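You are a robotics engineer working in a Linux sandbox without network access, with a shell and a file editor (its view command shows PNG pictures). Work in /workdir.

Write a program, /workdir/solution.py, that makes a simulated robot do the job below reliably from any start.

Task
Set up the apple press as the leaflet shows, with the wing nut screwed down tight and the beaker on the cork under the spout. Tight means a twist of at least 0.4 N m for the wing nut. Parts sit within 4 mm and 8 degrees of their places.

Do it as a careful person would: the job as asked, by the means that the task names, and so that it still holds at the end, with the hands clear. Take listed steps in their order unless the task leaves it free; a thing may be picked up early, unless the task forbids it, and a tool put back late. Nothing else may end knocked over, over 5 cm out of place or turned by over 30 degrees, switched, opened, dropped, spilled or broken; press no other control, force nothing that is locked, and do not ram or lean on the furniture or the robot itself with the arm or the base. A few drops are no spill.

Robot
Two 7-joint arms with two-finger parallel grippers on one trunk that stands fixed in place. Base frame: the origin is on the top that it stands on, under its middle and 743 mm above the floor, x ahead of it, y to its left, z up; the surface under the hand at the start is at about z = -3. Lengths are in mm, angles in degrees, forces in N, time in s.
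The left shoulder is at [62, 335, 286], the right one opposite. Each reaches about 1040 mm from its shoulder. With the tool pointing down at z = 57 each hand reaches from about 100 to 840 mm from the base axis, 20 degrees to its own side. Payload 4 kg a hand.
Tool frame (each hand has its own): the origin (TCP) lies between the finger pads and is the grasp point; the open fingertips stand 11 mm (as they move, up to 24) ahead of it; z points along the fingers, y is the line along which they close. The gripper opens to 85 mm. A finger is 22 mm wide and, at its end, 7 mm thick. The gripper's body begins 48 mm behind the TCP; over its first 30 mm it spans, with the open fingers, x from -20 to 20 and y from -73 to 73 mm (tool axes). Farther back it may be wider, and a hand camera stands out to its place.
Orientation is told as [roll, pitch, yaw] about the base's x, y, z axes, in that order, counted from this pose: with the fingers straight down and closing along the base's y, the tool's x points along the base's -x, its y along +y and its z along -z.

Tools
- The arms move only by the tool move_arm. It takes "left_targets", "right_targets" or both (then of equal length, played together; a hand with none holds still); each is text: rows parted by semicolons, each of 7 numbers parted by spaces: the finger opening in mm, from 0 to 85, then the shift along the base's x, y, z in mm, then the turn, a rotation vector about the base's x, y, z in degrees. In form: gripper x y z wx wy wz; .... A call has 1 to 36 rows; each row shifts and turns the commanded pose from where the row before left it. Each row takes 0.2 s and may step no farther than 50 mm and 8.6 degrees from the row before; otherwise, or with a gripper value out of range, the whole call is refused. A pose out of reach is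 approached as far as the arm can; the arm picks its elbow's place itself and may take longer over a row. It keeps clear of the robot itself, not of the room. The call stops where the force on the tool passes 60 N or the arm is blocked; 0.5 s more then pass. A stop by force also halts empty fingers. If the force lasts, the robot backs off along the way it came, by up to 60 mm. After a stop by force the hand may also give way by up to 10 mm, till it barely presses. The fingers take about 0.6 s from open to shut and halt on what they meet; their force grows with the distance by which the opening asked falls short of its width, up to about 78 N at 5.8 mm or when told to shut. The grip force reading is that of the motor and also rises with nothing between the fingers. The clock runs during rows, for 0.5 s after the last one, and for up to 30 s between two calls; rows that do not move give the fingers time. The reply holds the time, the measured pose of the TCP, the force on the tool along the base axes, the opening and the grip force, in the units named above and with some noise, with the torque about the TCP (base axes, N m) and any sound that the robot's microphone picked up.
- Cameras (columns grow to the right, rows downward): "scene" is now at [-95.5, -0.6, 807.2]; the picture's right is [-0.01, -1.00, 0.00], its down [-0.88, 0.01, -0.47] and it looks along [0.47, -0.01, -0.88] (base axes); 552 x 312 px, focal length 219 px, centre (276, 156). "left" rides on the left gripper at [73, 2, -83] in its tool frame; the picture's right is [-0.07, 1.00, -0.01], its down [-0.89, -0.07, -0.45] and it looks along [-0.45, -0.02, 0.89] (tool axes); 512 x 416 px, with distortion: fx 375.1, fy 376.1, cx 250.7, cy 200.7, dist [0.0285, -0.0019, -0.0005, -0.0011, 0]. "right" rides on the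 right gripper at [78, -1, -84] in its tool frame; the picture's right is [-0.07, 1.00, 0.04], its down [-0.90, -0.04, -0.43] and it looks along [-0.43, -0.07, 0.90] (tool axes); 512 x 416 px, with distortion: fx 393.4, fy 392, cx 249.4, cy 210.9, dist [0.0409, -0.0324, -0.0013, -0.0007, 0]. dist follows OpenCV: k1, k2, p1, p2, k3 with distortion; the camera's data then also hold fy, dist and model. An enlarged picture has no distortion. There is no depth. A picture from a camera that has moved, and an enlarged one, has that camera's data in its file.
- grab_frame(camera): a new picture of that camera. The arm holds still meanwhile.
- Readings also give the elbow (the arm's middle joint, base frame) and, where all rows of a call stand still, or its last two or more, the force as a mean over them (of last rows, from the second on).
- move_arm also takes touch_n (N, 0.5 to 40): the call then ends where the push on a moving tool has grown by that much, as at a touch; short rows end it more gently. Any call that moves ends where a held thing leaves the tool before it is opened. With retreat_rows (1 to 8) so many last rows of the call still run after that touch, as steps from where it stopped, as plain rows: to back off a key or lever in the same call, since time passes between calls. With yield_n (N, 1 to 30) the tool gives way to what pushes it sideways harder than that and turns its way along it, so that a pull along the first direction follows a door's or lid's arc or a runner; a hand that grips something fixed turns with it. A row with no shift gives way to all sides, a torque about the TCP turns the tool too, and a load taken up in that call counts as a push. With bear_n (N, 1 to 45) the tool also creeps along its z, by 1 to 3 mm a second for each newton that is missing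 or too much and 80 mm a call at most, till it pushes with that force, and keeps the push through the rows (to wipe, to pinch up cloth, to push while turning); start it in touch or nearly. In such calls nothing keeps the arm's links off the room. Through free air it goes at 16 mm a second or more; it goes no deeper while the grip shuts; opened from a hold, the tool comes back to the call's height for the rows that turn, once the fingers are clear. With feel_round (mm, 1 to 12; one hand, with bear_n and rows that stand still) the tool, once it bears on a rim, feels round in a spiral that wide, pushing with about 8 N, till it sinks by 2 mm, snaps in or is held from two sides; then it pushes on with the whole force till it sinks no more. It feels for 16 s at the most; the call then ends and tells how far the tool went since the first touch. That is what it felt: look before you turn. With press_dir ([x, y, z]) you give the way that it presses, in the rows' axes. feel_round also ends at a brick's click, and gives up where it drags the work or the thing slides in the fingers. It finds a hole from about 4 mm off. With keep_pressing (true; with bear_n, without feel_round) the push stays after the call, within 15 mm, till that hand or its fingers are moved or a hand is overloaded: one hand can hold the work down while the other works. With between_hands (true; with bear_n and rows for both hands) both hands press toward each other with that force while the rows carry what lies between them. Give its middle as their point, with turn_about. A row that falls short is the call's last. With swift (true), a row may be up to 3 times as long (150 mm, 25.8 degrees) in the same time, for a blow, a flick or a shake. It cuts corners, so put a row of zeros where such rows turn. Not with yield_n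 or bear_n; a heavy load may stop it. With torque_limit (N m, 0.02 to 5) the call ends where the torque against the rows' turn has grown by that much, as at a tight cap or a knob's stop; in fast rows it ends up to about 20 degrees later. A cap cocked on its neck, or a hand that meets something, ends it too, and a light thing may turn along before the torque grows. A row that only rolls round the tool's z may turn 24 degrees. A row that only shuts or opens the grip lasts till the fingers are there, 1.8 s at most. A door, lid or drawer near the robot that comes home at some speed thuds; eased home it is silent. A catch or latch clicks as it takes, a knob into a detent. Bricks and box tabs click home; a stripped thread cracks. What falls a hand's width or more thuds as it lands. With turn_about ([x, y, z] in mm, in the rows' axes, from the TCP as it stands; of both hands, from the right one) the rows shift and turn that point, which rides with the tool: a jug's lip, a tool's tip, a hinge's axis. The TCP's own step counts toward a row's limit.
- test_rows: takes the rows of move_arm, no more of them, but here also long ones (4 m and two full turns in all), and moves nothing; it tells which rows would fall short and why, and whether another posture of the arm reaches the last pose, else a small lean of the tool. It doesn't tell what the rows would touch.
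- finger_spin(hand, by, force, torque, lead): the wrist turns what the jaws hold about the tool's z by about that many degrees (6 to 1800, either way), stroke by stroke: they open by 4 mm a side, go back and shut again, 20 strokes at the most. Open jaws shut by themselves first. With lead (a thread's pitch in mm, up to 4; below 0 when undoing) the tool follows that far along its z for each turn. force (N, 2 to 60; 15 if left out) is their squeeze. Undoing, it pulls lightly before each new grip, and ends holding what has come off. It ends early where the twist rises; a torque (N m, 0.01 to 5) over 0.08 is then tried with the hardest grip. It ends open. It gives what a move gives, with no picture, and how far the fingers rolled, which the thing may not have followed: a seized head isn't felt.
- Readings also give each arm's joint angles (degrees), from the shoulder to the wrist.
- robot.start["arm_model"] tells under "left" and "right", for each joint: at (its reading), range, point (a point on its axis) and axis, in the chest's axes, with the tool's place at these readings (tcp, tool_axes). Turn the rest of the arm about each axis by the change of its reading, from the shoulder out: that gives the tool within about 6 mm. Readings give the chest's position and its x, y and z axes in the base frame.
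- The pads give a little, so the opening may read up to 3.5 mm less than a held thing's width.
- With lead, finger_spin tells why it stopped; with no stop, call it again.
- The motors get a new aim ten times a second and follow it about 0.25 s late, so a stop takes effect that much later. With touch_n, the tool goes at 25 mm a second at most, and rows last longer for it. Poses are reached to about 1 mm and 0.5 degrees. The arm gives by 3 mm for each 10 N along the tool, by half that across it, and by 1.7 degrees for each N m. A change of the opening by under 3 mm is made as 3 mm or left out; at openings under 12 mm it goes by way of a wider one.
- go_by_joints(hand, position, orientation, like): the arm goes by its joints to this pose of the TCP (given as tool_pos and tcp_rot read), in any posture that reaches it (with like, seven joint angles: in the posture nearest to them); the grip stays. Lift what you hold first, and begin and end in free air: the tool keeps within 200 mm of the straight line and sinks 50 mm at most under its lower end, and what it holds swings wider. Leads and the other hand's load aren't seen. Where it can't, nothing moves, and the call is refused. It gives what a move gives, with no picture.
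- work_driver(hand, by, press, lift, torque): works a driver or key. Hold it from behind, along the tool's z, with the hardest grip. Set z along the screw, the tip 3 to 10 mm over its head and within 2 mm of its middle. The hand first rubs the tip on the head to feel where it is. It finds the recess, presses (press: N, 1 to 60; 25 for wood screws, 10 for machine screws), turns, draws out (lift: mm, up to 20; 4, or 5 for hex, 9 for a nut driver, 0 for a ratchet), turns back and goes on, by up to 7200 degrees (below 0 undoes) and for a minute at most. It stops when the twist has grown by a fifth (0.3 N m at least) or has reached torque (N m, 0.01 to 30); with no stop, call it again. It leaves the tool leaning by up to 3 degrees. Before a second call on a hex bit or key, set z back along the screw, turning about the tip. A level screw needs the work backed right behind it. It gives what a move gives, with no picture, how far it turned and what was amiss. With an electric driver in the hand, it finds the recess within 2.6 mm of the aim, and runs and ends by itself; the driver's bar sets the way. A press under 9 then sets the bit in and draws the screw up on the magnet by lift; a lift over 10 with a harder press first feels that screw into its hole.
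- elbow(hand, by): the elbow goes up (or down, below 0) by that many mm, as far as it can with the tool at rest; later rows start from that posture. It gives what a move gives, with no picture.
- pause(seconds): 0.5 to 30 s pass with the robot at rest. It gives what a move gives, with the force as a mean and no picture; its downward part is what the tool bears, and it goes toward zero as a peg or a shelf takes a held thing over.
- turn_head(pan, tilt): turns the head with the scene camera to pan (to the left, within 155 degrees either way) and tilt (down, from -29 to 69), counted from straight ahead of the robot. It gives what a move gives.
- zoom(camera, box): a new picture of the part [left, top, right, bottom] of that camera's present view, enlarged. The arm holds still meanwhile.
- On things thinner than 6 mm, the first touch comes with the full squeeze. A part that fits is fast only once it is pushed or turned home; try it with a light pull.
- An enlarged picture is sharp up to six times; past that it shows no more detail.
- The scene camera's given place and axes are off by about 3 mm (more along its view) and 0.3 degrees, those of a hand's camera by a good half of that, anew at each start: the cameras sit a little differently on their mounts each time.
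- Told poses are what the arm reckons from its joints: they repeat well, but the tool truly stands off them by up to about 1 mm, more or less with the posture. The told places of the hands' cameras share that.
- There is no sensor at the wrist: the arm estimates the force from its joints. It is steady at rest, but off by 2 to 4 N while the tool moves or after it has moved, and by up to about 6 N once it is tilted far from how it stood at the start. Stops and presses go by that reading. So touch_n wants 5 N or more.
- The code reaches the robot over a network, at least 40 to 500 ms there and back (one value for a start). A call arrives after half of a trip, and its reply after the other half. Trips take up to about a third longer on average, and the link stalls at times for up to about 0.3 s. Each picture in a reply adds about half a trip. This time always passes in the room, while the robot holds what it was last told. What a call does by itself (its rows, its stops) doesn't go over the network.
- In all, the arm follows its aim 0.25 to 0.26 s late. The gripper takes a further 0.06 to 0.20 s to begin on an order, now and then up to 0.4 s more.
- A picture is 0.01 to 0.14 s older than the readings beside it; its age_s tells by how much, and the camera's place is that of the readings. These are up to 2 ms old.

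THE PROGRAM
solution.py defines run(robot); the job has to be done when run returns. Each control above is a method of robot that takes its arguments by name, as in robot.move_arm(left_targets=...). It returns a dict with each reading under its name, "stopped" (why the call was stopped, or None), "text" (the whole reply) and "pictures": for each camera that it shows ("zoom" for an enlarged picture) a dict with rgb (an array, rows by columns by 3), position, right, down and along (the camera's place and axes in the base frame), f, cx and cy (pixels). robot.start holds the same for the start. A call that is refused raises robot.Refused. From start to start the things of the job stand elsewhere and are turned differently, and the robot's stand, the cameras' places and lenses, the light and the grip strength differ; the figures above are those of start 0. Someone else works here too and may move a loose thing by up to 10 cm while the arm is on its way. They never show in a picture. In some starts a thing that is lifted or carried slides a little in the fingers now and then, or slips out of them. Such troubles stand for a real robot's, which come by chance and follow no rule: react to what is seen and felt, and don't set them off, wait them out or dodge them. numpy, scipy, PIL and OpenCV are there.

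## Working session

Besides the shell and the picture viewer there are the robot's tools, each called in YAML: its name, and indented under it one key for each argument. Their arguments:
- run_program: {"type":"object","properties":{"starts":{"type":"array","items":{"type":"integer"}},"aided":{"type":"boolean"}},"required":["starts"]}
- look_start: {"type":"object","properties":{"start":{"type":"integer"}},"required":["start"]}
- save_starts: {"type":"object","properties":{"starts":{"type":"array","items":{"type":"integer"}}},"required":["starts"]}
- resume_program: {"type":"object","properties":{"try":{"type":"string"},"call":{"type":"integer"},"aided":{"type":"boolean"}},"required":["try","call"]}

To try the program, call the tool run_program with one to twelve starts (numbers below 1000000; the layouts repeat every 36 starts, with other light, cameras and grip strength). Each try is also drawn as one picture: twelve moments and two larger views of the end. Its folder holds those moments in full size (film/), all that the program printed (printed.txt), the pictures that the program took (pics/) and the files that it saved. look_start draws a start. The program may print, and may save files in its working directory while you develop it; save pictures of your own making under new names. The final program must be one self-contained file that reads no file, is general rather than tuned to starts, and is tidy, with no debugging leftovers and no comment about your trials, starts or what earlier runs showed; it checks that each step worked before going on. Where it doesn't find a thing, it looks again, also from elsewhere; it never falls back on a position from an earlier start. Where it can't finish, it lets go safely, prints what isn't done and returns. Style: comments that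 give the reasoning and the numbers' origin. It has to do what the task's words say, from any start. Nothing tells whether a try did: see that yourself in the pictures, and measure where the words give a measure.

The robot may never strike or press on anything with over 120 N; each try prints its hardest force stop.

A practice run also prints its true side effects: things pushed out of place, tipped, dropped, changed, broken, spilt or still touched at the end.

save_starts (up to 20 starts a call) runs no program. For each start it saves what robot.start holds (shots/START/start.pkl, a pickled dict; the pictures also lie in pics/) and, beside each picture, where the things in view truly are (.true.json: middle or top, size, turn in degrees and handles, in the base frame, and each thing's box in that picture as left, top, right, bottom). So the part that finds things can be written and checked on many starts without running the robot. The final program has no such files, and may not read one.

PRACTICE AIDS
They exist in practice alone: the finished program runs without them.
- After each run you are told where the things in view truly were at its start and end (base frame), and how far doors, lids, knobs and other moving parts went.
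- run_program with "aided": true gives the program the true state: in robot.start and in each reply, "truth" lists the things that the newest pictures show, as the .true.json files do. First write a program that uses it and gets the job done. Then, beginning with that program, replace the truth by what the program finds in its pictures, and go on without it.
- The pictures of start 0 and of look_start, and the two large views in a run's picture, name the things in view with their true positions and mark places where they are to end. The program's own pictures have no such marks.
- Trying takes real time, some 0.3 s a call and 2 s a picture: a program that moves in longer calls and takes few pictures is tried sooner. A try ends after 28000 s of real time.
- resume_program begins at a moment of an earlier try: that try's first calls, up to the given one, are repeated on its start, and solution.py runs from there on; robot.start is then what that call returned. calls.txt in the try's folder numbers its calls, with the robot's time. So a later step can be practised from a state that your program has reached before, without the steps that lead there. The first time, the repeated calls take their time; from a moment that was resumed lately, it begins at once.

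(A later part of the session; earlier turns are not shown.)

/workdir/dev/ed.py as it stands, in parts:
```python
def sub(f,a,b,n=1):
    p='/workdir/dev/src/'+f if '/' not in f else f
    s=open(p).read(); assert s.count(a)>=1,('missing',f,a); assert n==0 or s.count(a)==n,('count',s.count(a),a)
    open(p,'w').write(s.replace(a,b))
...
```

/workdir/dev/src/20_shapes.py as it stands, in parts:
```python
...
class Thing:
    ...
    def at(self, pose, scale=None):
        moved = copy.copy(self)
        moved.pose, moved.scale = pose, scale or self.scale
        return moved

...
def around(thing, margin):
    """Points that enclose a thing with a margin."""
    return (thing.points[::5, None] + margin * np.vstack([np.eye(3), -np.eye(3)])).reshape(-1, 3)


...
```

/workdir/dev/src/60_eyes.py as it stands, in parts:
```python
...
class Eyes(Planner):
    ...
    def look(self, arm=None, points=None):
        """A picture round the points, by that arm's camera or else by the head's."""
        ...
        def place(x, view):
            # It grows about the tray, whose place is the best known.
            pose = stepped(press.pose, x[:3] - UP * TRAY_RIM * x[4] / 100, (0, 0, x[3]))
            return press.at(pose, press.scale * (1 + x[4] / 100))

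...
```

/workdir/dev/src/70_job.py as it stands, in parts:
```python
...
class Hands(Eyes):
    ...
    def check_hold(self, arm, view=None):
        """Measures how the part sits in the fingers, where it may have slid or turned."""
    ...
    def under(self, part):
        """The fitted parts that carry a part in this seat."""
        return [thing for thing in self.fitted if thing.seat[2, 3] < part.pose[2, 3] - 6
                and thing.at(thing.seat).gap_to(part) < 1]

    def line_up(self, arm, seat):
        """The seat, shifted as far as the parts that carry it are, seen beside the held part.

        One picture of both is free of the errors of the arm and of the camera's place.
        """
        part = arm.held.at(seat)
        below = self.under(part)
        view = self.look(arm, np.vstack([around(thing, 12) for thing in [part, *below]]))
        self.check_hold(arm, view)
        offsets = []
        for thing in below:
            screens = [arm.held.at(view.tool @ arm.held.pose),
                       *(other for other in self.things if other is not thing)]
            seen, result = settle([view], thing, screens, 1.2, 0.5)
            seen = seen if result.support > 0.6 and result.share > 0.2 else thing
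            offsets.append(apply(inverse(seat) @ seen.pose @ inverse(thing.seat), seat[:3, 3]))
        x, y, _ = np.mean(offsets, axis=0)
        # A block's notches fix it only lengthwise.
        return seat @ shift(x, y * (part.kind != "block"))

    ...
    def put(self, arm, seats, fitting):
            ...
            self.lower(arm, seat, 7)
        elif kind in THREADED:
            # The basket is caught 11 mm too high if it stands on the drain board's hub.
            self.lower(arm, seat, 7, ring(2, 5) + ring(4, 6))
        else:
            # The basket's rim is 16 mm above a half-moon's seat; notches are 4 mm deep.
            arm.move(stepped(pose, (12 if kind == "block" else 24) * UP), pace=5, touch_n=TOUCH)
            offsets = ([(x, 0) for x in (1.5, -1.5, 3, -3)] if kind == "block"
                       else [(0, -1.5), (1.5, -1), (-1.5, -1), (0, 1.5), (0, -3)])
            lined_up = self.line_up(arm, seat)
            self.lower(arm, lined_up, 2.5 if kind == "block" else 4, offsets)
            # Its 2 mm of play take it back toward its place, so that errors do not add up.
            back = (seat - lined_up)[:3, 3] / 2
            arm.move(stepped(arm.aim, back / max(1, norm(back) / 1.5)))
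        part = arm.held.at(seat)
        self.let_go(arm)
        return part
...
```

```bash
cd /workdir/dev; grep -n -i "not go down\|sit right" ../runs/038_start208/printed.txt | head; cat seg.sh; cat sm.py | head -40; cat spy.py dbg.py aid.py
```

```text
#!/bin/bash
# seg.sh RUN from to : say.txt between calls
awk -v a=$2 -v b=$3 '{ if (match($0,/^  #[0-9]+/)) c=substr($0,4,RLENGTH-3)+0; if (c>=a && c<=b) print }' ../runs/$1/say.txt | sed -e 's/ T \[[^]]*\]//' -e 's/  */ /g' | cut -c1-${4:-170}
# summary of runs: troubles, slides, end errors (aided)
import sys,glob,pickle,re,numpy as np
np.set_printoptions(suppress=True,precision=1,linewidth=170)
for d in sorted(glob.glob('/workdir/runs/%s_*'%sys.argv[1]),key=lambda d:int(d.split('start')[1])):
    try: T=open(d+'/say.txt').read().split('\n')
    except OSError: print(d,'no say'); continue
    L=pickle.load(open(d+'/log.pkl','rb')); out=[]; call=0; kind=''; first=0
    grip=max(max(c[2].get('left_grip_force',0),c[2].get('right_grip_force',0)) for c in L['calls'])
    for l in T:
        m=re.match(r'  #(\d+)',l)
        if m: call=m[1]
        if l.startswith('>take'): kind=l[6:9]; first=1
        if l.startswith('!!') or 'Error' in l or 'REFUSED' in l and 0: out.append('\n   %s %s'%(call,l.replace('!! Trying again, as ','').replace('; the commanded pose is now the measured one','')[:130]))
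        if l.startswith('>hold'):
            x=np.array(re.search(r'x \[(.*?)\]',l)[1].split(),float)
            if np.linalg.norm(x[:3])>3 or np.linalg.norm(x[3:])>6: out.append('slide@%s %s %.0fmm/%.0fd%s'%(call,kind,np.linalg.norm(x[:3]),np.linalg.norm(x[3:]),'L'*first))
            first=0
    end=[c[2]['time'] for c in L['calls'] if 'time' in c[2]][-1]
    print(d.split('_')[1],'DONE' if '>DONE' in T else 'FAILED','calls',len(L['calls']),'t %.0f'%end,'grip %.0f'%grip,[l[1:14] for l in T if l.startswith('>tight')],' '.join(out[:14]),'...%d'%len(out) if len(out)>14 else '')

import pickle,time,traceback
np.set_printoptions(suppress=True,precision=1,linewidth=170)
LOG={'pics':[],'calls':[]}; OUT=[]
def say(*a): OUT.append(' '.join(str(x) for x in a))
def dump():
    pickle.dump(LOG,open('log.pkl','wb')); open('say.txt','w').write('\n'.join(OUT)+'\n')
def tk(t): return t and (t.kind,t.pose.copy(),t.scale)
class Spy:
    def __init__(s,r): s.r=r; s.start=r.start; s.Refused=r.Refused; s.truth=r.start.get('truth'); LOG['start']=r.start
    def __getattr__(s,n):
        def f(**k):
            try: o=getattr(s.r,n)(**k)
            except s.r.Refused as e: say('  REFUSED',n,e,np.array(k.get('like',0))); raise
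            if o.get('pictures'): s.truth=o.get('truth'); s.pic=o['pictures']
            LOG['calls'].append((n,k,{a:b for a,b in o.items() if a!='pictures'}))
            if n in('move_arm','go_by_joints','finger_spin'):
                h=k.get('hand') or ('left' if 'left_targets' in k else 'right'); g=lambda x:np.array(o[h+'_'+x])
                st=(o['stopped'] or '').replace("; the commanded pose now lies on the row's line, as far along as the tool got",'').replace('the force on the tool changed by as much as was asked','touch')
                say('  #%d t%.0f'%(len(LOG['calls']),o['time']),n[:2],h[0],g('tool_pos'),'F',g('ft_force'),'T',list(map(float,g('wrist_torque'))),'w',g('gripper_width'),g('grip_force'),st)
            return o
        return f
_look=Eyes.look
def look(self,arm=None,points=None):
    v=_look(self,arm,points)
    LOG['pics'].append(dict(tag=traceback.extract_stack()[-2].name,call=len(LOG['calls']),camera=v.camera,pic=self.robot.pic['zoom'],error=v.eye-self.robot.pic['zoom']['position'],balls=v.balls,tool=v.tool,width=arm and arm.width,held=arm and tk(arm.held),truth=self.robot.truth,press=tk(self.press),loose=[tk(t) for t in self.loose],fitted=[tk(t) for t in self.fitted]))
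    say('  pic',len(LOG['pics'])-1,v.camera,LOG['pics'][-1]['tag']); return v
Eyes.look=look
def resumed(robot):
    st=robot.start=dict(robot.start); st['pictures']={c:robot.grab_frame(camera=c)['pictures'][c] for c in ('left','right','scene')}
    return robot
def rel(a,b): m,w=step_between(a,b); return np.r_[m,w]

def print(*a): say('!!',*a)
def tru(J,p):
    c=[from_truth(t,TS[0]) for t in J.robot.truth or [] if KIND.get(t['name'])==p.kind]; T=[t for t in J.robot.truth or [] if KIND.get(t['name'])==p.kind]
    if not c: return ''
    k=int(np.argmin([norm(x.centre-p.centre) for x in c])); t=c[k]
    return 'err %s yaw %.0f tilt %s/%.0f'%(np.r_[(p.centre-t.centre)[:2],p.centre[2]-T[k]['centre'][2]],0 if p.kind in ROUND else wrap(yaw_of(p.pose)-yaw_of(t.pose),180),T[k].get('tilt'),tilt_of(p.pose))
TS=[1]; LAST=[None]
_fit=fit
def fit(*a,**k): LAST[0]=_fit(*a,**k); return LAST[0]
def lf(): return 'x %s sup %.2f sh %.2f'%LAST[0][:3]
def hook(name,after=None,before=None):
    f=getattr(Job,name)
    def g(J,*a,**k):
        if before: before(J,*a)
        r=f(J,*a,**k)
        if after: after(J,r,*a)
        return r
    setattr(Job,name,g)
def state(J): return dict(press=tk(J.press),leaflet=tk(J.leaflet),loose=[tk(t) for t in J.loose],fitted=[(tk(t),t.seat) for t in J.fitted],err=[a.camera_error for a in J.arms],head=J.head_error,gone=[tk(t) for t in J.gone],tight=J.tight,held=[(tk(a.held),a.grasp and tuple(a.grasp),a.aim,a.opening) for a in J.arms])
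def mark(J,*a): LOG.setdefault('state',{})[len(LOG['calls'])]=state(J); say('@',len(LOG['calls']),*a)
hook('get_bearings',lambda J,r:say('>press',J.press.pose[:3,3],round(yaw_of(J.press.pose),1),round(J.press.scale,3),'true',TS,'head',J.head_error,'leaflet',J.leaflet and J.leaflet.pose[:2,3],'missing',J.missing()))
hook('search',lambda J,r,*a:say('>search',J.missing(),[(p.kind[:2],*p.centre[:2].astype(int).tolist()) for p in J.loose]))
hook('fit_part',None,lambda J,k,s:mark(J,'====',k))
hook('reach_for',None,lambda J,p,L:say('>take',p.kind,p.centre,L.arm.side,'g%.1f c%.1f'%(L.grasp.cost,L.cost),'w%.1f'%L.grasp.width,'lean %.0f'%(180-tilt_of(L.poses[2]))))
hook('locate',lambda J,r,a,p,*_:say('>locate',lf(),tru(J,p)))
hook('check_hold',lambda J,r,a,*_:say('>hold',lf(),tru(J,a.held.at(a.pose@a.held.pose))))
hook('line_up',lambda J,r,a,s:say('>lineup',(inverse(s)@r)[:2,3],lf()))
hook('lower',lambda J,r,a,s,*_:say('>short %.1f'%(a.pose[2,3]-(s@inverse(a.held.pose))[2,3])))
hook('inspect',lambda J,r,a,p,_:say('>inspect',r and (r.centre-p.centre),r and tru(J,r),'| seat',tru(J,p)))
hook('examine',lambda J,r,k,t,re,*se:say('>examine',k,t,re,[round(x,2) for x in SURE[-9:]],[(p.centre,tru(J,p)) for p in J.loose[-1:] if p.kind==k]),lambda J,*a:SURE.clear())
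hook('examine',lambda J,r,k,t,re,*se:LOG.setdefault('cases',[]).append((k,t,(re,*se),list(range(N0[0],len(LOG['pics']))))),lambda J,*a:N0.__setitem__(0,len(LOG['pics']))); N0=[0]
hook('hand_over',None,lambda J,a,s:mark(J,'== pass',a.side))
hook('recheck',lambda J,r:say('>recheck',len(J.fitted)),lambda J:mark(J,'== recheck'))
SURE=[]; _rec=Scrutiny.recognise
def recognise(*a): r=_rec(*a); SURE.append(float(r[0])); SURE.sort(); return r
Scrutiny.recognise=recognise
hook('tighten',lambda J,r,n:say('>tight z %.1f'%((n.pose[2,3]-J.table)/J.press.scale),tru(J,n)),lambda J,n:mark(J,'==== tighten'))
def run(robot):
    robot=Spy(robot)
    if robot.truth: TS[:]=[round(x,3) for x in scale_table(robot.truth)]
    try: J=Job(robot); J.work(); say('>DONE'); J.stand_back(); J.look()
    except Exception:
        say(traceback.format_exc())
        try: J.stand_back(); J.look()
        except Exception: say(traceback.format_exc())
    say('cpu',time.process_time()); dump()
hook('dislodge',lambda J,r,p:say('>dislodge',p.kind,p.centre,r))
KIND={'drain board':'drain board','press basket':'basket','half-moon plate':'half-moon','notched block':'block','pressure plate':'pressure plate','enamel beaker':'beaker','wing nut':'wing nut'}
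def from_truth(t,s,table=None):
    k=KIND[t['name']]; P=shift(t['centre'][0],t['centre'][1],t['foot_top_z'][0] if table is None else table)@turn(z=t['yaw'])
    if k=='half-moon': P=P@shift(0,-27*s,0)
    return Thing(k,P,s)
def scale_table(T):
    ref={'drain board':134,'press basket':124,'half-moon plate':106,'notched block':84,'pressure plate':78,'wing nut':84}
    a=[(t['size'][0],ref[t['name']]) for t in T if t['name'] in ref]
    return sum(x for x,y in a)/sum(y for x,y in a), float(np.mean([t['foot_top_z'][0] for t in T if t['name'] in KIND]))
def true_fixtures(T,press):
    F=[Thing('wall',press.pose,solids=SURROUNDINGS)]
    for t in T:
        if t['name']=='press leaflet':
            h=np.array(t['size'])/2; F.append(Thing('leaflet',shift(*t['centre'])@turn(z=yaw_of(press.pose)+wrap(t['yaw']-yaw_of(press.pose),90))@shift(0,-min(h[:2]),-h[2])@turn(x=-SHEET_LEAN),max(h)/211,[EASEL]))
    return F
def seat_list(press):
    s=press.scale; f=lambda x,y,z,a=0: press.pose@shift(x*s,y*s,z*s)@turn(z=a)
    return [('drain board',[f(0,0,82)]),('basket',[f(0,0,90)]),('half-moon',[f(0,0,144),f(0,0,144,180)]),('block',[f(24,0,164,90),f(-24,0,164,90)]),('block',[f(0,24,180),f(0,-24,180)]),('pressure plate',[f(0,0,200)]),('wing nut',[f(0,0,242)]),('beaker',[f(118,0,13)])]
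```

```bash
cd /workdir/dev; grep -n "!!\|^@" ../runs/038_start208/say.txt | head -30; python3 sm.py 038 | grep -A6 208
```

```text
61:@ 57 ==== drain board
90:@ 77 ==== basket
133:@ 108 ==== half-moon
166:@ 130 ==== half-moon
217:!! Trying again, as the half-moon does not go down to its place.
223:!! Trying again, as the right arm did not get there: stopped (right hand): the held thing left the tool; the commanded pose is now the measured one.
226:@ 172 == recheck
238:@ 181 ==== half-moon
266:!! Trying again, as the left arm did not get there: stopped (left hand): the held thing left the tool; the commanded pose is now the measured one.
269:@ 204 == recheck
278:@ 210 ==== half-moon
347:!! Trying again, as the half-moon does not go down to its place.
362:@ 273 == recheck
371:@ 279 ==== half-moon
432:!! Trying again, as the half-moon does not go down to its place.
447:@ 335 == recheck
457:@ 342 ==== half-moon
516:@ 385 ==== block
549:@ 407 ==== block
583:@ 430 ==== block
617:@ 453 ==== block
632:!! Trying again, as the right arm was stopped: stopped in row 8 (right hand): the held thing left the tool; the commanded pose is now the measured one.
636:@ 466 == recheck
645:@ 472 ==== block
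698:@ 512 ==== pressure plate
716:!! Trying again, as the left arm did not get there: stopped (left hand): the held thing left the tool; the commanded pose is now the measured one.
719:@ 526 == recheck
729:@ 532 ==== pressure plate
768:@ 561 ==== wing nut
795:@ 579 ==== tighten
start208 DONE calls 684 t 1468 grip 46 ['tight z 220.0'] 
   165 the half-moon does not go down to its place. 
   170 the right arm did not get there: stopped (right hand): the held thing left the tool. 
   202 the left arm did not get there: stopped (left hand): the held thing left the tool. 
   261 the half-moon does not go down to its place. 
   323 the half-moon does not go down to its place. 
   463 the right arm was stopped: stopped in row 8 (right hand): the held thing left the tool. 
```

```bash
cd /workdir/dev; cat src/45_motion.py
```

```text
# --------------------------------------------------------------------------------------
# Driving an arm.
# --------------------------------------------------------------------------------------

MAX_ROWS, MAX_TURN, MAX_OPENING = 36, 8.0, 85.0   # move_arm's limits, the turn rounded down
TOUCH = 8.0   # N; twice what the force reading is off by while the tool moves


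class Trouble(Exception):
    """A step has not gone as planned; the job looks again and makes a new plan."""


class Arm:
    """One arm: its readings, the pose it was last told to take (aim), and what it holds."""

    def __init__(self, robot, readings, side):
        self.robot, self.readings, self.side = robot, readings, side
        self.chain = Chain(robot.start, side)
        self.lens = View(side, readings["pictures"][side])
        self.mount = inverse(self.pose) @ self.lens.pose
        self.camera_error = np.zeros(3)   # tool axes
        self.aim, self.opening = self.pose, MAX_OPENING
        self.held = self.grasp = None     # a thing, with its pose in the tool frame
        self.way_out = []                 # poses that lead back to free air
        self.team = [self]                # with the other arm while that shares the load

    def read(self, name):
        return np.array(self.readings[f"{self.side}_{name}"], float)

    @property
    def pose(self):
        pose = shift(*self.read("tool_pos"))
        pose[:3, :3] = Rotation.from_euler("xyz", self.read("tcp_rot"), degrees=True).as_matrix()
        return pose @ DOWN

    @property
    def posture(self):
        return self.read("joint angles")

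    @property
    def width(self):
        return float(self.read("gripper_width"))

    @property
    def post(self):
        """Balls round the part of the arm that never moves away: foot to shoulder."""
        shoulder = self.chain.points[1]
        return np.vstack([column(self.chain.foot, shoulder, 52), [*shoulder, 62]])

    @property
    def body(self):
        """Balls round the arm as it stands."""
        return self.balls(self.posture, self.held)[0]

    def balls(self, postures, held=None):
        carried = np.vstack([HAND_BALLS, held.balls]) if held else HAND_BALLS
        return self.chain.balls(postures, carried)

    def hand(self, pose, opening):
        return gripper(round(opening), tuple(self.mount[:3, 3].round())).at(pose)

    def call(self, tool, **arguments):
        reply = getattr(self.robot, tool)(**arguments)
        self.readings.update(reply)
        return reply["stopped"]

    def rows(self, poses):
        """The rows that lead through the poses, as text, and the line that they give.

        The robot rounds each row to 0.1, so each one makes up for the rounding before it.
        """
        rows, trail = [], [self.aim]
        for pose in poses:
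            move, spin = np.round(step_between(trail[-1], pose), 1)
            rows.append(" ".join(f"{value:.1f}" for value in (self.opening, *move, *spin)))
            for _ in range(40):
                trail.append(stepped(trail[-1], move / 40, spin / 40))
        return "; ".join(rows), np.array(trail)

    def play(self, poses, **limits):
        """Runs a row to each pose; tells whether one of the limits ended the rows."""
        for first in range(0, len(poses), MAX_ROWS):
            motion = np.array(poses[first:first + MAX_ROWS]) @ inverse(self.aim)
            texts, trails = zip(*(arm.rows(motion @ arm.aim) for arm in self.team))
            targets = {f"{arm.side}_targets": text for arm, text in zip(self.team, texts)}
            stopped = self.call("move_arm", **targets, **limits)
            far, short = "out of reach" in self.readings["text"], 0
            for arm, trail in zip(self.team, trails):
                # After a stop the robot's aim lies on the rows' line, as far as the tool got.
                miss = np.square((trail - arm.pose) * [100, 100, 100, 1]).sum(axis=(1, 2))
                arm.aim = trail[miss.argmin() if stopped else -1]
                short = max(short, norm((arm.aim - arm.pose)[:3, 3]))
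                if far or "now the measured one" in self.readings["text"]:
                    arm.aim = arm.pose
            if far and short > 6:   # the job's loads alone bend the arm by about that much
                raise Trouble(f"the {self.side} arm cannot go that far")
            if stopped and (not limits or "left the tool" in stopped):
                raise Trouble(f"the {self.side} arm was stopped: {stopped}")
            if stopped:
                return True
        return False

    def move(self, *poses, pace=25, **limits):
        """Straight lines through the poses, at `pace` mm a row."""
        steps = []
        for a, b in zip([self.aim, *poses], poses):
            move, spin = step_between(a, b)
            count = int(max(norm(move) / pace, norm(spin) / MAX_TURN)) + 1
            steps += [between(a, b, (k + 1) / count) for k in range(count)]
        return self.play(steps, **limits)

    def grip(self, opening):
        for arm in self.team:
            arm.opening = min(opening, MAX_OPENING)
        self.play([self.aim] * 2)

    def back_out(self):
        """Leaves a narrow place by the way it came, without turning."""
        way, self.way_out = self.way_out, []
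        if way:
            self.move(*(stepped(self.aim, (pose - self.aim)[:3, 3]) for pose in way), pace=12)

    def swing(self, posture, splits=3):
        """Goes to a posture on the straight line between the joint angles."""
        pose = self.chain.forward(posture)[0][0]
        angles = Rotation.from_matrix((pose @ DOWN)[:3, :3]).as_euler("xyz", degrees=True)
        try:
            stopped = self.call("go_by_joints", hand=self.side, position=pose[:3, 3].tolist(),
                                orientation=angles.tolist(), like=posture.tolist())
            self.aim = self.pose if stopped else pose
        except self.robot.Refused:
            # It takes shorter swings more readily, and a very short one is a straight line.
            if splits:
                self.swing((self.posture + posture) / 2, splits - 1)
                return self.swing(posture, splits - 1)
            stopped = self.move(pose)
        if stopped:
            raise Trouble(f"the {self.side} arm did not get there: {stopped}")
```

```bash
cd /workdir/dev; ./seg.sh 038_start208 120 166 150; ./seg.sh 038_start208 236 262 150
```

```text
 #120 t255 go r [363.8 170.3 265.2] F [ 0. 0. -1.1] w 18.9 45.7 
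 #121 t257 go r [338.6 -38.2 319.4] F [ 2.9 -0.1 -0.2] w 18.9 45.7 
 pic 43 right check_hold
>hold x [ 0. 0.3 -0. 0.5 0.1 0. ] sup 0.93 sh 0.80 err [1.4 0.1 1.3] yaw 0 tilt 0/0
 #123 t258 mo r [338.8 -37.7 319.8] F [ 2.9 -0.2 -0.1] w 18.9 45.9 
 #124 t264 mo r [339.3 -37.5 193.5] F [ 0.8 -0.7 0.3] w 18.9 45.8 
 pic 44 right line_up
>hold x [ 0. 0.2 0.1 0.5 -0.1 0. ] sup 0.94 sh 0.80 err [ 1.2 -0.3 1.4] yaw 0 tilt 0/0
>lineup [0.6 1.5] x [0.7 1. 0.2 0. ] sup 0.58 sh 0.56
 #126 t267 mo r [340.8 -38.7 170.7] F [ 0.7 -0.6 1.6] w 18.9 45.7 stopped in row 11 (right hand): touch
>short 0.9
 #127 t268 mo r [339.6 -37.7 170.8] F [ 1.5 -0.4 0.7] w 18.9 45.5 
 #128 t269 mo r [339.6 -37.7 170.7] F [ 1.4 -0.4 0.3] w 23.7 0.0 
 #129 t271 mo r [338.1 -75.6 252.7] F [ 1.3 0.1 -0.9] w 23.7 0.0 
 pic 45 right fit_part
>inspect [ 0.6 0.6 -0. ] err [ 1.3 0.3 -0.5] yaw 0 tilt 0/1 | seat err [ 0.7 -0.3 -0.5] yaw 0 tilt 0/0
@ 130 ==== half-moon
>search [] [('bl', 473, -249), ('pr', 458, 408), ('bl', 329, -321), ('bl', 310, -410), ('ha', 183, 301), ('wi', 450, -373), ('be', 448, -56), ('bl', 1
 #131 t277 go l [-68.5 576.5 324.6] F [ 0.9 -0.5 0.6] w 16.8 0.1 
 #132 t278 go r [380.1 -19.4 364.6] F [-0.4 0.6 0.5] w 23.7 0.1 
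 #133 t281 go r [228.2 263.5 125.9] F [ 0.9 -0.2 0.7] w 23.7 0.0 
>take half-moon [183.6 301.3 6. ] right g2.2 c4.0 w19.0 lean 8
 #134 t283 mo r [228.3 263.5 125.9] F [ 0.9 -0.1 0.9] w 40.8 0.1 
 pic 46 right locate
>locate x [ 2.6 -0. 0.1 -0.5] sup 0.89 sh 1.00 err [0.2 1.5 0. ] yaw -0 tilt 0/0
 #136 t287 mo r [189.3 276. 41.6] F [-1. 0.1 -0.8] w 40.8 0.2 
 pic 47 right locate
>locate x [-0.5 0.5 0.2 0.2] sup 0.85 sh 1.00 err [0.4 1.1 0.6] yaw -0 tilt 0/0
 #138 t288 mo r [189.7 275.7 37.7] F [-0.4 0.6 -1.4] w 40.8 0.1 
 #139 t290 mo r [189.7 275.6 37.6] F [-0.5 0.6 -1.3] w 23.7 0.2 
 #140 t291 mo r [189.7 275.6 37.6] F [-0.4 0.5 -1.3] w 19.2 45.4 
 #141 t294 mo r [237.9 275.6 142.7] F [ 0.7 0.1 -1.4] w 19.2 46.3 
 pic 48 right check_hold
>hold x [-0.4 0.3 -0.9 -0.2 0.5 -0.1] sup 0.96 sh 0.83 err [0.4 0.7 1.6] yaw -0 tilt 0/0
 #143 t295 go r [244. 233.9 234. ] F [ 0.1 -0.9 -0.5] w 19.2 45.7 
 #144 t297 go r [294. -33.2 322.5] F [ 2.4 -0.6 -0.7] w 19.2 46.0 
 pic 49 right check_hold
>hold x [ 0.1 0.1 -0.2 0.2 -0. 0. ] sup 0.93 sh 0.83 err [ 1.1 -0.1 1.4] yaw 0 tilt 1/0
 #146 t298 mo r [294.1 -32.7 322.4] F [ 2.5 -0.6 -0.7] w 19.2 45.8 
 #147 t304 mo r [293.6 -32.8 196. ] F [ 1.5 -0.9 0.6] w 18.9 45.7 
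 pic 50 right line_up
>hold x [-0.1 -0.1 -0.3 -0.4 0.4 -0.3] sup 0.93 sh 0.78 err [0.5 0.2 1.1] yaw -0 tilt 1/0
>lineup [ 0.5 -3.5] x [ 2. 1. 0.3 -0. ] sup 0.68 sh 0.50
 #149 t307 mo r [296.1 -31.8 183.5] F [-2.1 0.3 2.4] w 18.9 45.6 stopped in row 9 (right hand): touch
 #150 t307 mo r [296.1 -33.1 187.1] F [-2.7 0.5 -1.5] w 18.9 46.1 
 pic 51 right check_hold
>hold x [-0.1 -0. 0. -0.3 0.2 -0.2] sup 0.93 sh 0.73 err [1. 0.9 1.2] yaw 0 tilt 1/0
 #152 t309 mo r [296.5 -32. 184. ] F [-0.9 0.3 -0.8] w 18.9 45.9 stopped in row 5 (right hand): touch
 #153 t310 mo r [296.3 -32.1 187.8] F [-3.8 -0.1 -2.1] w 18.9 45.7 
 pic 52 right check_hold
>hold x [-0.1 0.1 0.2 -0. -0.1 -0.1] sup 0.92 sh 0.73 err [1.1 0.5 0.3] yaw -0 tilt 1/1
 #155 t312 mo r [296.3 -31.1 183.6] F [-3.4 -0.6 0.6] w 18.9 45.7 stopped in row 5 (right hand): touch
 #156 t312 mo r [296.3 -31.2 187.7] F [-3.3 0.5 -2.2] w 18.9 45.8 
 pic 53 right check_hold
>hold x [ 0. -0.1 -0.4 -0.3 0.5 -0.2] sup 0.92 sh 0.74 err [1. 0.7 0.6] yaw -0 tilt 1/0
 #158 t314 mo r [296.3 -33.8 183.8] F [-1.8 0.4 0.3] w 18.9 45.6 stopped in row 5 (right hand): touch
 #159 t315 mo r [296.5 -33.9 187.3] F [-3.2 0.9 -2.6] w 18.9 46.1 
 pic 54 right check_hold
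>hold x [-0. -0. -0.2 -0.5 -0.1 -0.2] sup 0.93 sh 0.71 err [1.2 0.7 1.3] yaw -0 tilt 1/0
 #161 t317 mo r [296. -31.4 182.9] F [ 0.9 -0.8 2.1] w 18.9 45.6 stopped in row 6 (right hand): touch
 #162 t317 mo r [295.9 -32.1 187.8] F [ 1. -1.4 -1.3] w 18.9 45.6 
 pic 55 right check_hold
>hold x [-0.1 -0. -0. -0.4 0.1 -0.1] sup 0.92 sh 0.74 err [1. 0.6 0.8] yaw 0 tilt 1/0
 #164 t319 mo r [296.8 -31.3 183.8] F [ 0.6 -0.6 -0.6] w 18.9 45.8 stopped in row 5 (right hand): touch
 #165 t320 mo r [296.3 -31.5 189.3] F [ 0.4 -0.5 -1.4] w 18.9 45.7 
 pic 56 right check_hold
>hold x [ 0.1 0. -0.1 -0.3 0.2 -0.2] sup 0.93 sh 0.74 err [0.9 0.4 1.5] yaw -0 tilt 1/1
!! Trying again, as the half-moon does not go down to its place.
 #236 t527 mo l [595.8 181. 36.3] F [0.3 0.7 2.2] w 19.2 46.1 
 #237 t530 mo l [596.5 180.6 142.1] F [ 0.8 1. -1.3] w 19.2 45.7 
 pic 87 left check_hold
>hold x [-0.7 0.2 0.8 0.4 -0.6 0.1] sup 0.93 sh 0.64 err [-0.3 0.9 -1.2] yaw 0 tilt 0/1
 #239 t532 go l [586. 125.7 254.2] F [ 1.3 1.5 -1.3] w 19.2 46.2 
 #240 t535 go l [292.9 -33.8 324.2] F [ 0.2 -1.3 -1.4] w 19.2 45.6 
 pic 88 left check_hold
>hold x [-0.1 -0. 0.4 0.1 -0.3 0. ] sup 0.90 sh 0.68 err [-0.1 1.6 -1.4] yaw 0 tilt 1/0
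 #242 t536 mo l [293.4 -33.9 324.1] F [ 0.1 -1.4 -1.5] w 18.9 45.2 
 #243 t542 mo l [293.5 -34.1 198.1] F [-0.4 2.3 0.5] w 18.9 45.9 
 pic 89 left line_up
>hold x [ 0.2 0. -0.4 0.1 0.4 -0.2] sup 0.88 sh 0.63 err [ 0.4 1. -1.5] yaw 0 tilt 1/0
>lineup [ 0.5 -1.9] x [ 0.4 1.1 0.2 -0. ] sup 0.73 sh 0.67
 #245 t545 mo l [295. -33.2 182.6] F [-0.7 0.8 0.3] w 18.9 45.8 stopped in row 9 (left hand): touch
 #246 t546 mo l [295.5 -34.3 187.3] F [-1.7 1.5 -0.5] w 18.9 46.2 
 pic 90 left check_hold
>hold x [ 0.2 0. -0.4 0.2 -0.2 -0.1] sup 0.91 sh 0.69 err [ 0.3 0.7 -0.9] yaw 0 tilt 0/0
 #248 t547 mo l [295.3 -33.3 182.4] F [-3.1 0.5 0.8] w 18.9 46.3 stopped in row 5 (left hand): touch
 #249 t548 mo l [295.7 -32.5 186.9] F [-5.9 0.5 -1.5] w 18.9 45.6 
 pic 91 left check_hold
>hold x [ 0.1 -0. -0.2 0.1 -0.1 -0.1] sup 0.91 sh 0.69 err [ 0.2 1.3 -1.3] yaw 0 tilt 1/1
 #251 t550 mo l [295.6 -31.8 182.4] F [-3.9 0.3 1.9] w 18.9 45.7 stopped in row 5 (left hand): touch
 #252 t550 mo l [295.4 -31.4 186.9] F [-5.2 -0.4 -1.1] w 18.9 46.0 
 pic 92 left check_hold
>hold x [ 0.1 -0. -0.1 0. -0.1 -0.1] sup 0.93 sh 0.67 err [ 0.1 0.2 -0.2] yaw 0 tilt 1/0
 #254 t552 mo l [295.4 -33.9 182.3] F [-3.9 -0.2 2.1] w 18.9 45.6 stopped in row 5 (left hand): touch
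 #255 t553 mo l [295.4 -33.9 186.3] F [-3.9 -0.5 -1.3] w 18.9 45.7 
 pic 93 left check_hold
>hold x [-0.1 0.1 0.1 0.2 -0. -0.1] sup 0.92 sh 0.68 err [ 0.1 0.8 -0.8] yaw 0 tilt 1/0
 #257 t555 mo l [294.4 -33. 182. ] F [0.3 0.2 0.7] w 18.9 45.6 stopped in row 5 (left hand): touch
 #258 t556 mo l [294.1 -33.1 186.7] F [-0.7 -0.6 -0.3] w 18.9 46.2 
 pic 94 left check_hold
>hold x [ 0.1 -0.1 -0.1 0.1 -0.2 -0.1] sup 0.93 sh 0.64 err [-0. 0.5 -1.4] yaw 0 tilt 0/0
 #260 t557 mo l [295.6 -33.6 182.5] F [-1. 0.6 1.3] w 18.9 46.2 stopped in row 6 (left hand): touch
 #261 t558 mo l [295.6 -33.5 187.3] F [-0.7 0.6 -0.7] w 18.9 45.7 
 pic 95 left check_hold
>hold x [ 0. 0. -0.1 0.1 -0. -0.1] sup 0.92 sh 0.66 err [ 0.2 1.3 -0.6] yaw 0 tilt 0/0
!! Trying again, as the half-moon does not go down to its place.
```

```bash
cd /workdir/dev; cat v1.py; python3 v1.py 038_start208 45 50 51 90; ./seg.sh 038_start208 60 108 150 | grep -v "^ #\|pic"
```

```text
from lib import *
def show(items,out='v.png',cols=3,h=300):
    ims=[]; C={}
    for r,k in items:
        if r not in C: C[r]=load(r)
        im=canvas(vw(C[r]['pics'][k])); f=min(h/im.shape[0],h*1.3/im.shape[1]); ims.append(cv2.resize(im,None,fx=f,fy=f,interpolation=cv2.INTER_AREA))
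    mont(ims,out,cols)
if __name__=='__main__':
    it=[]
    for a in sys.argv[1:]:
        if '_' in a: r=a
        else: it.append((r,int(a)))
    show(it)
>locate x [ 0.1 0.1 -0.1 0. ] sup 0.79 sh 1.00 err [ 0.3 0.7 -0.2] yaw 0 tilt 0/0
>hold x [-1.1 0.1 -0.1 -0.1 -0.3 0.1] sup 0.81 sh 0.92 err [-0.3 0.2 0.6] yaw 0 tilt 0/0
>hold x [ 0. 0. -0.1 0. -0. -0. ] sup 0.83 sh 0.92 err [-0.1 -0. 0.1] yaw 0 tilt 0/0
>short 0.1
>inspect [ 0.7 0.6 -0.2] err [ 0.8 1. -0.2] yaw 0 tilt 0/0 | seat err [0.1 0.4 0. ] yaw 0 tilt 0/0
@ 77 ==== basket
>search [] [('bl', 473, -249), ('pr', 458, 408), ('bl', 329, -321), ('ha', 295, 225), ('bl', 310, -410), ('ha', 183, 301), ('wi', 450, -373), ('ba', 1
>take basket [173.1 153.2 28. ] left g0.0 c0.7 w11.9 lean 32
>locate x [ 2.3 -0.4 -0.4 0. ] sup 0.69 sh 1.00 err [ 0.4 -0.2 -0.4] yaw 0 tilt 0/0
>locate x [ 0. 0. -0.1 0. ] sup 0.70 sh 1.00 err [-0. -0.4 -0.7] yaw 0 tilt 0/0
>take basket [175. 152.6 27.3] right g0.0 c1.0 w11.9 lean 32
>locate x [ 1. 0.1 0.2 -0. ] sup 0.72 sh 0.66 err [ 0.9 -0.3 -0.5] yaw 0 tilt 0/0
>locate x [-1.6 1.1 0.5 -0. ] sup 0.69 sh 0.83 err [0.3 0.3 0.6] yaw 0 tilt 0/0
>hold x [-1. -0.2 0.4 0.9 -0.8 4.2] sup 0.78 sh 0.69 err [ 0.1 -0.3 0.9] yaw 0 tilt 0/1
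>hold x [ 1.3 -0.3 2.3 0.3 0.3 0.1] sup 0.76 sh 0.70 err [ 0.8 -0.2 0.4] yaw 0 tilt 0/1
>short 1.6
>inspect [ 1.6 -0.5 -1. ] err [-0.2 -0. -0.7] yaw 0 tilt 0/1 | seat err [-1.9 0.4 0.3] yaw 0 tilt 0/0
@ 108 ==== half-moon
>search [] [('bl', 473, -249), ('pr', 458, 408), ('bl', 329, -321), ('ha', 295, 225), ('bl', 310, -410), ('ha', 183, 301), ('wi', 450, -373), ('be', 4
```

View /workdir/dev/v.png

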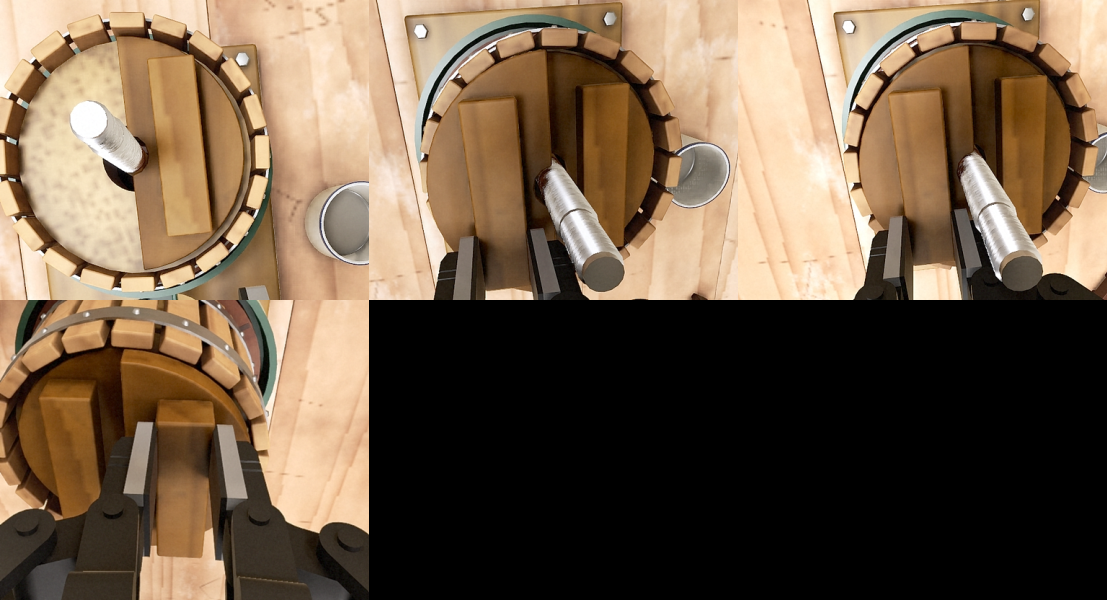

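```bash
cd /workdir/dev; sed -n '/^# The shapes\|^SHAPES\|^TRAY/,$p' src/20_shapes.py | head -90
```

```text
TRAY_FLOOR, TRAY_RIM, SPINDLE_TOP = 82, 94, 246
CORK_X, CORK_TOP = 118, 13

SOLIDS = {
    "press": [Box((-90, -84.5, 0), (164.5, 84.5, 12)),                  # base board
              Tube(0, 33, 12.7, CORK_TOP, centre=(CORK_X, 0)),
              Tube(0, 71.1, 77, TRAY_FLOOR), Tube(71, 75, 77, TRAY_RIM),
              Box((75, -11, 72), (106, 11, 87)),                        # spout
              Tube(0, 7, TRAY_FLOOR, 216), Tube(0, 5.7, 216, 243),      # shank and thread
              Tube(0, 4.8, 243, SPINDLE_TOP),                           # plain tip
              *(Tube(0, 7.5, 12, 77, centre=at, rings=[(11, 12)])       # legs, with wider feet
                for at in ((-55, 0), (27.5, 47.6), (27.5, -47.6)))],
    "drain board": [Tube(13.9, 67, 0, 8), Tube(8, 14, 0, 19), Tube(8, 11, 19, 22)],
    "basket": [Tube(55, 61, 0, 70), Tube(15.5, 55.1, 0, 54),            # staves and pulp
               Tube(60.9, 62, 6, 16), Tube(60.9, 62, 48, 58)],          # hoops
    "half-moon": [Tube(9, 53, 0, 9.6, y_from=1), Box((-38, 14, 9.5), (38, 34, 23.5))],
    "block": [Notched((-42, -10, 0), (42, 10, 20), 4, [(-42, -36), (-12, 12), (36, 42)])],
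    "pressure plate": [Tube(15.9, 39, 0, 6, rings=[(39, 0), (39, 6), (16.1, 6)]),
                       Tube(8, 16, 0, 20, rings=[(10, 0), (8, 20), (16, 20)])],
    "wing nut": [Tube(6.3, 13, 0, 19.5), Box((12.3, -4.4, 4.7), (41.5, 4.4, 23)),
                 Box((-12.3, -4.4, 4.7), (-41.5, 4.4, 23))],
    "beaker": [Tube(0, 25.8, 0, 3, rings=[(25.5, 3)]),                  # floor
               Tube(25.7, 28, 0, 51.5,                                  # wall, with a blue band
                    rings=[(28, 0), (28, 47.3), (28, 51.5), (25.7, 51.5)])],
}
ROUND = ("drain board", "basket", "pressure plate", "beaker")
THREADED = ("drain board", "basket", "pressure plate", "wing nut")   # go over the spindle
# Turns (about x and y) that lay a part on the other faces on which it can rest.
OVER, SIDE, BACK, END = (180, 0), (90, 0), (-90, 0), (0, -90)
FACES = {"half-moon": [OVER, SIDE, (133, 0), BACK], "block": [SIDE, OVER, END],
         "pressure plate": [OVER], "wing nut": [SIDE, OVER], "beaker": [END, OVER]}

# The press is bolted square to its bench, so the bench is told in the press's frame. Behind
# it are the wall and a shelf on brackets; to both sides stand benches with other things.
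BENCH = Box((-675, -395, -1), (715, 500, 0))
SURROUNDINGS = [*(Box((-1500, y, z), (1500, 700, 1500))
                  for y, z in ((515, -50), (460, 605), (410, 660), (365, 715))),
                Box((-1500, -400, -50), (-890, 500, 300)), Box((930, -400, -50), (1500, 500, 300))]
# The leaflet is an A3 sheet that leans back; the thick slab takes in the easel behind it.
SHEET, EASEL = Box((-211, 0, 0), (211, 1, 298)), Box((-214, -3, 0), (214, 170, 301))
SHEET_LEAN = 27


class Thing:
    """Solids at a pose and a scale."""

    def __init__(self, kind, pose, scale=1.0, solids=None):
        self.kind, self.pose, self.scale = kind, pose, scale
        self.solids = solids or SOLIDS[kind]
        self.outline = np.vstack([solid.rims[:, :3] for solid in self.solids])
        self.middle = (self.outline.min(axis=0) + self.outline.max(axis=0)) / 2
        self.reach = norm(self.outline - self.middle).max()

    @property
    def frame(self):
        return self.pose * [self.scale, self.scale, self.scale, 1]

    @property
    def centre(self):
        return apply(self.frame, self.middle)

    @property
    def radius(self):
        return self.reach * self.scale

    @property
    def points(self):
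        return apply(self.frame, self.outline)

    @property
    def foot(self):
        """The point under its middle, as low as its lowest edge."""
        return np.r_[self.centre[:2], self.points[:, 2].min()]

    @property
    def has_heading(self):
        """Whether a turn about the vertical would show."""
        return self.kind not in ROUND or abs(self.pose[2, 2]) < 0.9

    @property
    def balls(self):
        """Balls that enclose the edges, one for each cell of a coarse grid."""
        cells = np.floor((self.outline - self.middle * [1, 1, 0]) / 40)
        groups = [self.points[(cells == cell).all(axis=1)] for cell in np.unique(cells, axis=0)]
        return np.array([[*group.mean(axis=0), norm(group - group.mean(axis=0)).max()]
                         for group in groups])

    def at(self, pose, scale=None):
        moved = copy.copy(self)
        moved.pose, moved.scale = pose, scale or self.scale
```

```bash
cd /workdir/dev; grep -n "!!\|^@" ../runs/038_start205/say.txt | head -6; awk '/==== basket/{n++} n==1' ../runs/038_start205/say.txt | sed -e 's/  */ /g' | cut -c1-190 | sed -n 22,75p; grep -h -A40 "==== basket" ../runs/03[48]_*/say.txt | grep short | tr '\n' ' '
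```

```text
31:@ 28 ==== drain board
62:@ 50 ==== basket
147:!! Trying again, as the basket does not go down to its place.
165:@ 127 == recheck
167:@ 127 ==== basket
211:@ 159 ==== half-moon
 #65 t145 mo r [210.7 163.1 77.4] F [ 0.3 -1.7 -0.1] T [0.17, 0.08, 0.06] w 33.6 0.1 
 pic 21 right locate
>locate x [ 0.2 0.2 -0.1 -0. ] sup 0.66 sh 0.88 err [ 0.3 0.7 -0.6] yaw 0 tilt 0/0
 #67 t146 mo r [210.7 163.1 77.4] F [ 0.3 -1.7 0. ] T [0.17, 0.08, 0.07] w 19.6 0.3 
 #68 t149 mo r [211. 163.7 69.5] F [ 0.2 -1. -0.7] T [0.15, -0.05, 0.12] w 19.6 0.3 stopped in row 6 (right hand): touch
 #69 t149 mo r [211. 163.3 70.5] F [ 0.8 -0.9 -0.3] T [0.09, 0.07, 0.15] w 19.6 0.0 
 #70 t150 mo r [211. 163.2 70.6] F [ 0.8 -0.9 -0.4] T [0.08, 0.06, 0.15] w 16.7 0.2 
 #71 t152 mo l [225.8 278.5 71.5] F [ 6.8 -5.2 3.5] T [1.25, 0.44, -0.03] w 11.2 93.8 
 #72 t158 mo l [224.6 278.1 363.6] F [ 5.9 -6.8 -2.6] T [1.59, 0.06, 0.23] w 11.2 93.4 
 pic 22 left check_hold
>hold x [-1.5 0. -1.3 0.1 -0. 3.1] sup 0.77 sh 0.69 err [0.8 0.2 1.2] yaw 0 tilt 1/2
 #74 t162 mo l [301.5 108.7 363.8] F [ 7.4 -4.4 -3.1] T [1.39, 0.23, 0.22] w 11.2 93.8 
 pic 23 left check_hold
>hold x [-0.1 0.1 -0.2 -0.2 0.2 -0.1] sup 0.78 sh 0.69 err [ 0.4 -0.1 1.1] yaw 0 tilt 2/2
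 #76 t163 mo l [301.8 109.1 363.1] F [ 7. -5.1 -3.4] T [1.29, 0.23, 0.32] w 11.2 93.4 
 #77 t171 mo l [302. 109.1 259.2] F [ 6.9 -5.6 -1.9] T [1.55, 0.09, 0.22] w 11.2 93.5 
 #78 t178 mo l [300.9 107.4 163. ] F [ 0.5 -5.7 -3.3] T [1.16, 0.15, -0.28] w 10.8 93.8 stopped in row 34 (right hand): touch
 #79 t179 mo l [301.1 107.3 168. ] F [ 1.5 -6.5 -3.2] T [1.31, 0.14, -0.3] w 10.8 94.1 
 pic 24 left check_hold
>hold x [-0.1 -0.3 0.2 -0.6 -0.2 0.9] sup 0.76 sh 0.66 err [0.4 0.3 0.5] yaw 0 tilt 2/3
 #81 t181 mo l [301. 105.8 164.7] F [ 0.7 -7.3 -3.6] T [1.56, 0.32, 0.02] w 10.8 93.6 stopped in row 3 (right hand): touch
 #82 t182 mo l [303. 107. 169.9] F [ 1.1 -6.8 -4.9] T [1.89, 0.14, -0.24] w 10.8 93.6 
 pic 25 left check_hold
>hold x [ 0. -0.3 -0.1 -1.2 0.1 0.3] sup 0.76 sh 0.66 err [0.6 0.9 1. ] yaw 0 tilt 3/4
 #84 t183 mo l [300.5 105.6 168.6] F [ 1.2 -6.9 -2.9] T [1.15, 0.47, -0.19] w 10.4 93.4 stopped in row 3 (right hand): touch
 #85 t184 mo l [301. 106.5 173.4] F [ 1. -7.1 -3.3] T [1.38, 0.26, -0.32] w 10.4 94.1 
 pic 26 left check_hold
>hold x [ 0.1 -0.2 0.3 -1.3 -0.1 0.9] sup 0.75 sh 0.65 err [0.8 0.5 1.2] yaw 0 tilt 4/5
 #87 t186 mo l [299.3 103.3 167.2] F [ 0.3 -8.5 -4.2] T [1.31, 0.11, -0.33] w 10.1 93.9 stopped in row 5 (right hand): touch
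 #88 t187 mo l [299.1 105.1 172. ] F [ 1.3 -7.9 -6. ] T [1.72, 0.22, -0.37] w 10.1 93.8 
 pic 27 left check_hold
>hold x [ 0.1 -0. 0.3 -0.8 0.1 0.7] sup 0.75 sh 0.64 err [0.9 1.1 1. ] yaw 0 tilt 5/5
 #90 t188 mo l [299.5 101.4 167.4] F [ 0.4 -5.7 1.6] T [0.85, 0.11, -0.22] w 9.7 93.7 stopped in row 5 (right hand): touch
 #91 t189 mo l [298.8 100.9 171.1] F [ 2. -8.6 -2.9] T [1.28, 0.24, -0.18] w 9.7 93.9 
 pic 28 left check_hold
>hold x [ 0.1 -0.2 0.1 -1.1 -0.1 0.5] sup 0.75 sh 0.64 err [0.8 0.3 0.9] yaw 0 tilt 6/6
 #93 t191 mo l [300.8 99.2 169.8] F [ 1. -6.1 0.3] T [1.09, 0.54, -0.42] w 9.7 93.9 stopped in row 4 (right hand): touch
 #94 t192 mo l [301. 99.6 173.3] F [ 2.1 -8.1 -3.3] T [1.45, 0.1, -0.54] w 9.7 93.5 
 pic 29 left check_hold
>hold x [ 0. -0. 0.1 -0.4 -0.1 0.2] sup 0.74 sh 0.64 err [1. 0. 0.9] yaw 0 tilt 7/8
 #96 t193 mo l [301.2 98.7 172.6] F [ 0.7 -6.7 -1.9] T [0.92, 0.18, -0.18] w 9.7 94.1 stopped in row 3 (right hand): touch
 #97 t194 mo l [302.2 99.5 176.9] F [ 1. -6.3 -0.9] T [1.01, 0.02, -0.29] w 9.7 93.7 
 pic 30 left check_hold
>hold x [-0. -0. 0. -0.3 -0.1 0.2] sup 0.74 sh 0.64 err [0.9 0.5 1. ] yaw 0 tilt 8/8
 #99 t196 mo l [299.7 99.9 174.1] F [ 1.6 -8.6 -2.6] T [0.78, 0.32, -0.41] w 9.1 93.8 stopped in row 5 (right hand): touch
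 #100 t197 mo l [299. 102.6 178.3] F [ 2. -7.3 -1.9] T [1.26, 0.2, -0.5] w 9.1 93.7 
 pic 31 left check_hold
>hold x [ 0.1 -0.1 0.2 -0.6 0. 0.3] sup 0.74 sh 0.63 err [1. 1. 1.] yaw 0 tilt 8/8
 #102 t199 mo l [296.1 99.3 174.5] F [ 2.3 -8.2 -2.2] T [0.84, -0.04, -0.36] w 9.1 94.0 stopped in row 6 (right hand): touch
 #103 t200 mo l [295.1 101.7 178. ] F [ 1.2 -7.7 -3.5] T [1.4, -0.2, -0.61] w 9.1 93.2 
 pic 32 left check_hold
>hold x [ 0.1 -0.1 0.1 -0.5 0. 0.3] sup 0.75 sh 0.61 err [1.1 0.2 0.7] yaw 0 tilt 8/8
 #105 t202 mo l [295. 96.5 172.6] F [ 2.3 -7.9 -0.1] T [1.18, -0.29, -0.24] w 9.1 93.5 stopped in row 6 (right hand): touch
 #106 t203 mo l [293.4 97.6 176. ] F [-0.1 -9.3 -3.1] T [1.62, -0.37, -0.67] w 9.1 93.9 
>short -3.0 >short 2.5 >short 0.2 >short 1.6 >short 1.5 >short 0.7 >short 4.4 >short 2.6 >short -0.2 >short 1.0 >short 3.2 >short 1.7 >short 1.8 >short 3.8 >short 0.2 >short 1.1 >short 2.7 >short 6.9 >short 2.0 >short 1.6 >short 1.6 >short 0.7 >short 1.2 
```

```bash
cd /workdir/dev; cp -r src src_c7; cat ed.py; python3 - <<'E'
from ed import *
sub('70_job','''        """The seat, shifted as far as the parts that carry it are, seen beside the held part.

        One picture of both is free of the errors of the arm and of the camera's place.
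        """
        part = arm.held.at(seat)
        below = self.under(part)
        view = self.look(arm, np.vstack([around(thing, 12) for thing in [part, *below]]))
        self.check_hold(arm, view)
        offsets = []
        for thing in below:''','''        """The seat, shifted as far as the parts that bound it are, seen beside the held part.

        One picture of both is free of the errors of the arm and of the camera's place.
        """
        part = arm.held.at(seat)
        bounds = self.under(part)
        bounds += [thing for thing in self.fitted if thing.kind == part.kind == "half-moon"]
        view = self.look(arm, np.vstack([around(thing, 12) for thing in [part, *bounds]]))
        self.check_hold(arm, view)
        offsets = []
        for thing in bounds:''')
sub('70_job','''[(0, -1.5), (1.5, -1), (-1.5, -1), (0, 1.5), (0, -3)])''','''[(0, -1.5), (0, 1.5), (0, 3), (1.5, -1), (-1.5, -1), (0, -3)])''')
E
grep -n "bounds" src/70_job.py; awk 'length>100{print FILENAME": "FNR}' src/*.py
```

```text
def sub(f,a,b,n=1):
    p='/workdir/dev/src/'+f if '/' not in f else f
    s=open(p).read(); assert s.count(a)>=1,('missing',f,a); assert n==0 or s.count(a)==n,('count',s.count(a),a)
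    open(p,'w').write(s.replace(a,b))
def cut(f,a,b,new):
    p='/workdir/dev/src/'+f if '/' not in f else f
    s=open(p).read(); assert s.count(a)==1,(s.count(a),a); i=s.index(a); j=s.index(b,i+1) if b else len(s)
    open(p,'w').write(s[:i]+new+s[j:])
src/30_vision.py: 194
src/35_find.py: 100
src/50_plan.py: 106
src/50_plan.py: 118
src/55_grasp.py: 129
src/55_grasp.py: 223
src/55_grasp.py: 252Traceback (most recent call last):
  File "<stdin>", line 2, in <module>
  File "/workdir/dev/ed.py", line 3, in sub
    s=open(p).read(); assert s.count(a)>=1,('missing',f,a); assert n==0 or s.count(a)==n,('count',s.count(a),a)
      ~~~~^^^
FileNotFoundError: [Errno 2] No such file or directory: '/workdir/dev/src/70_job'
```

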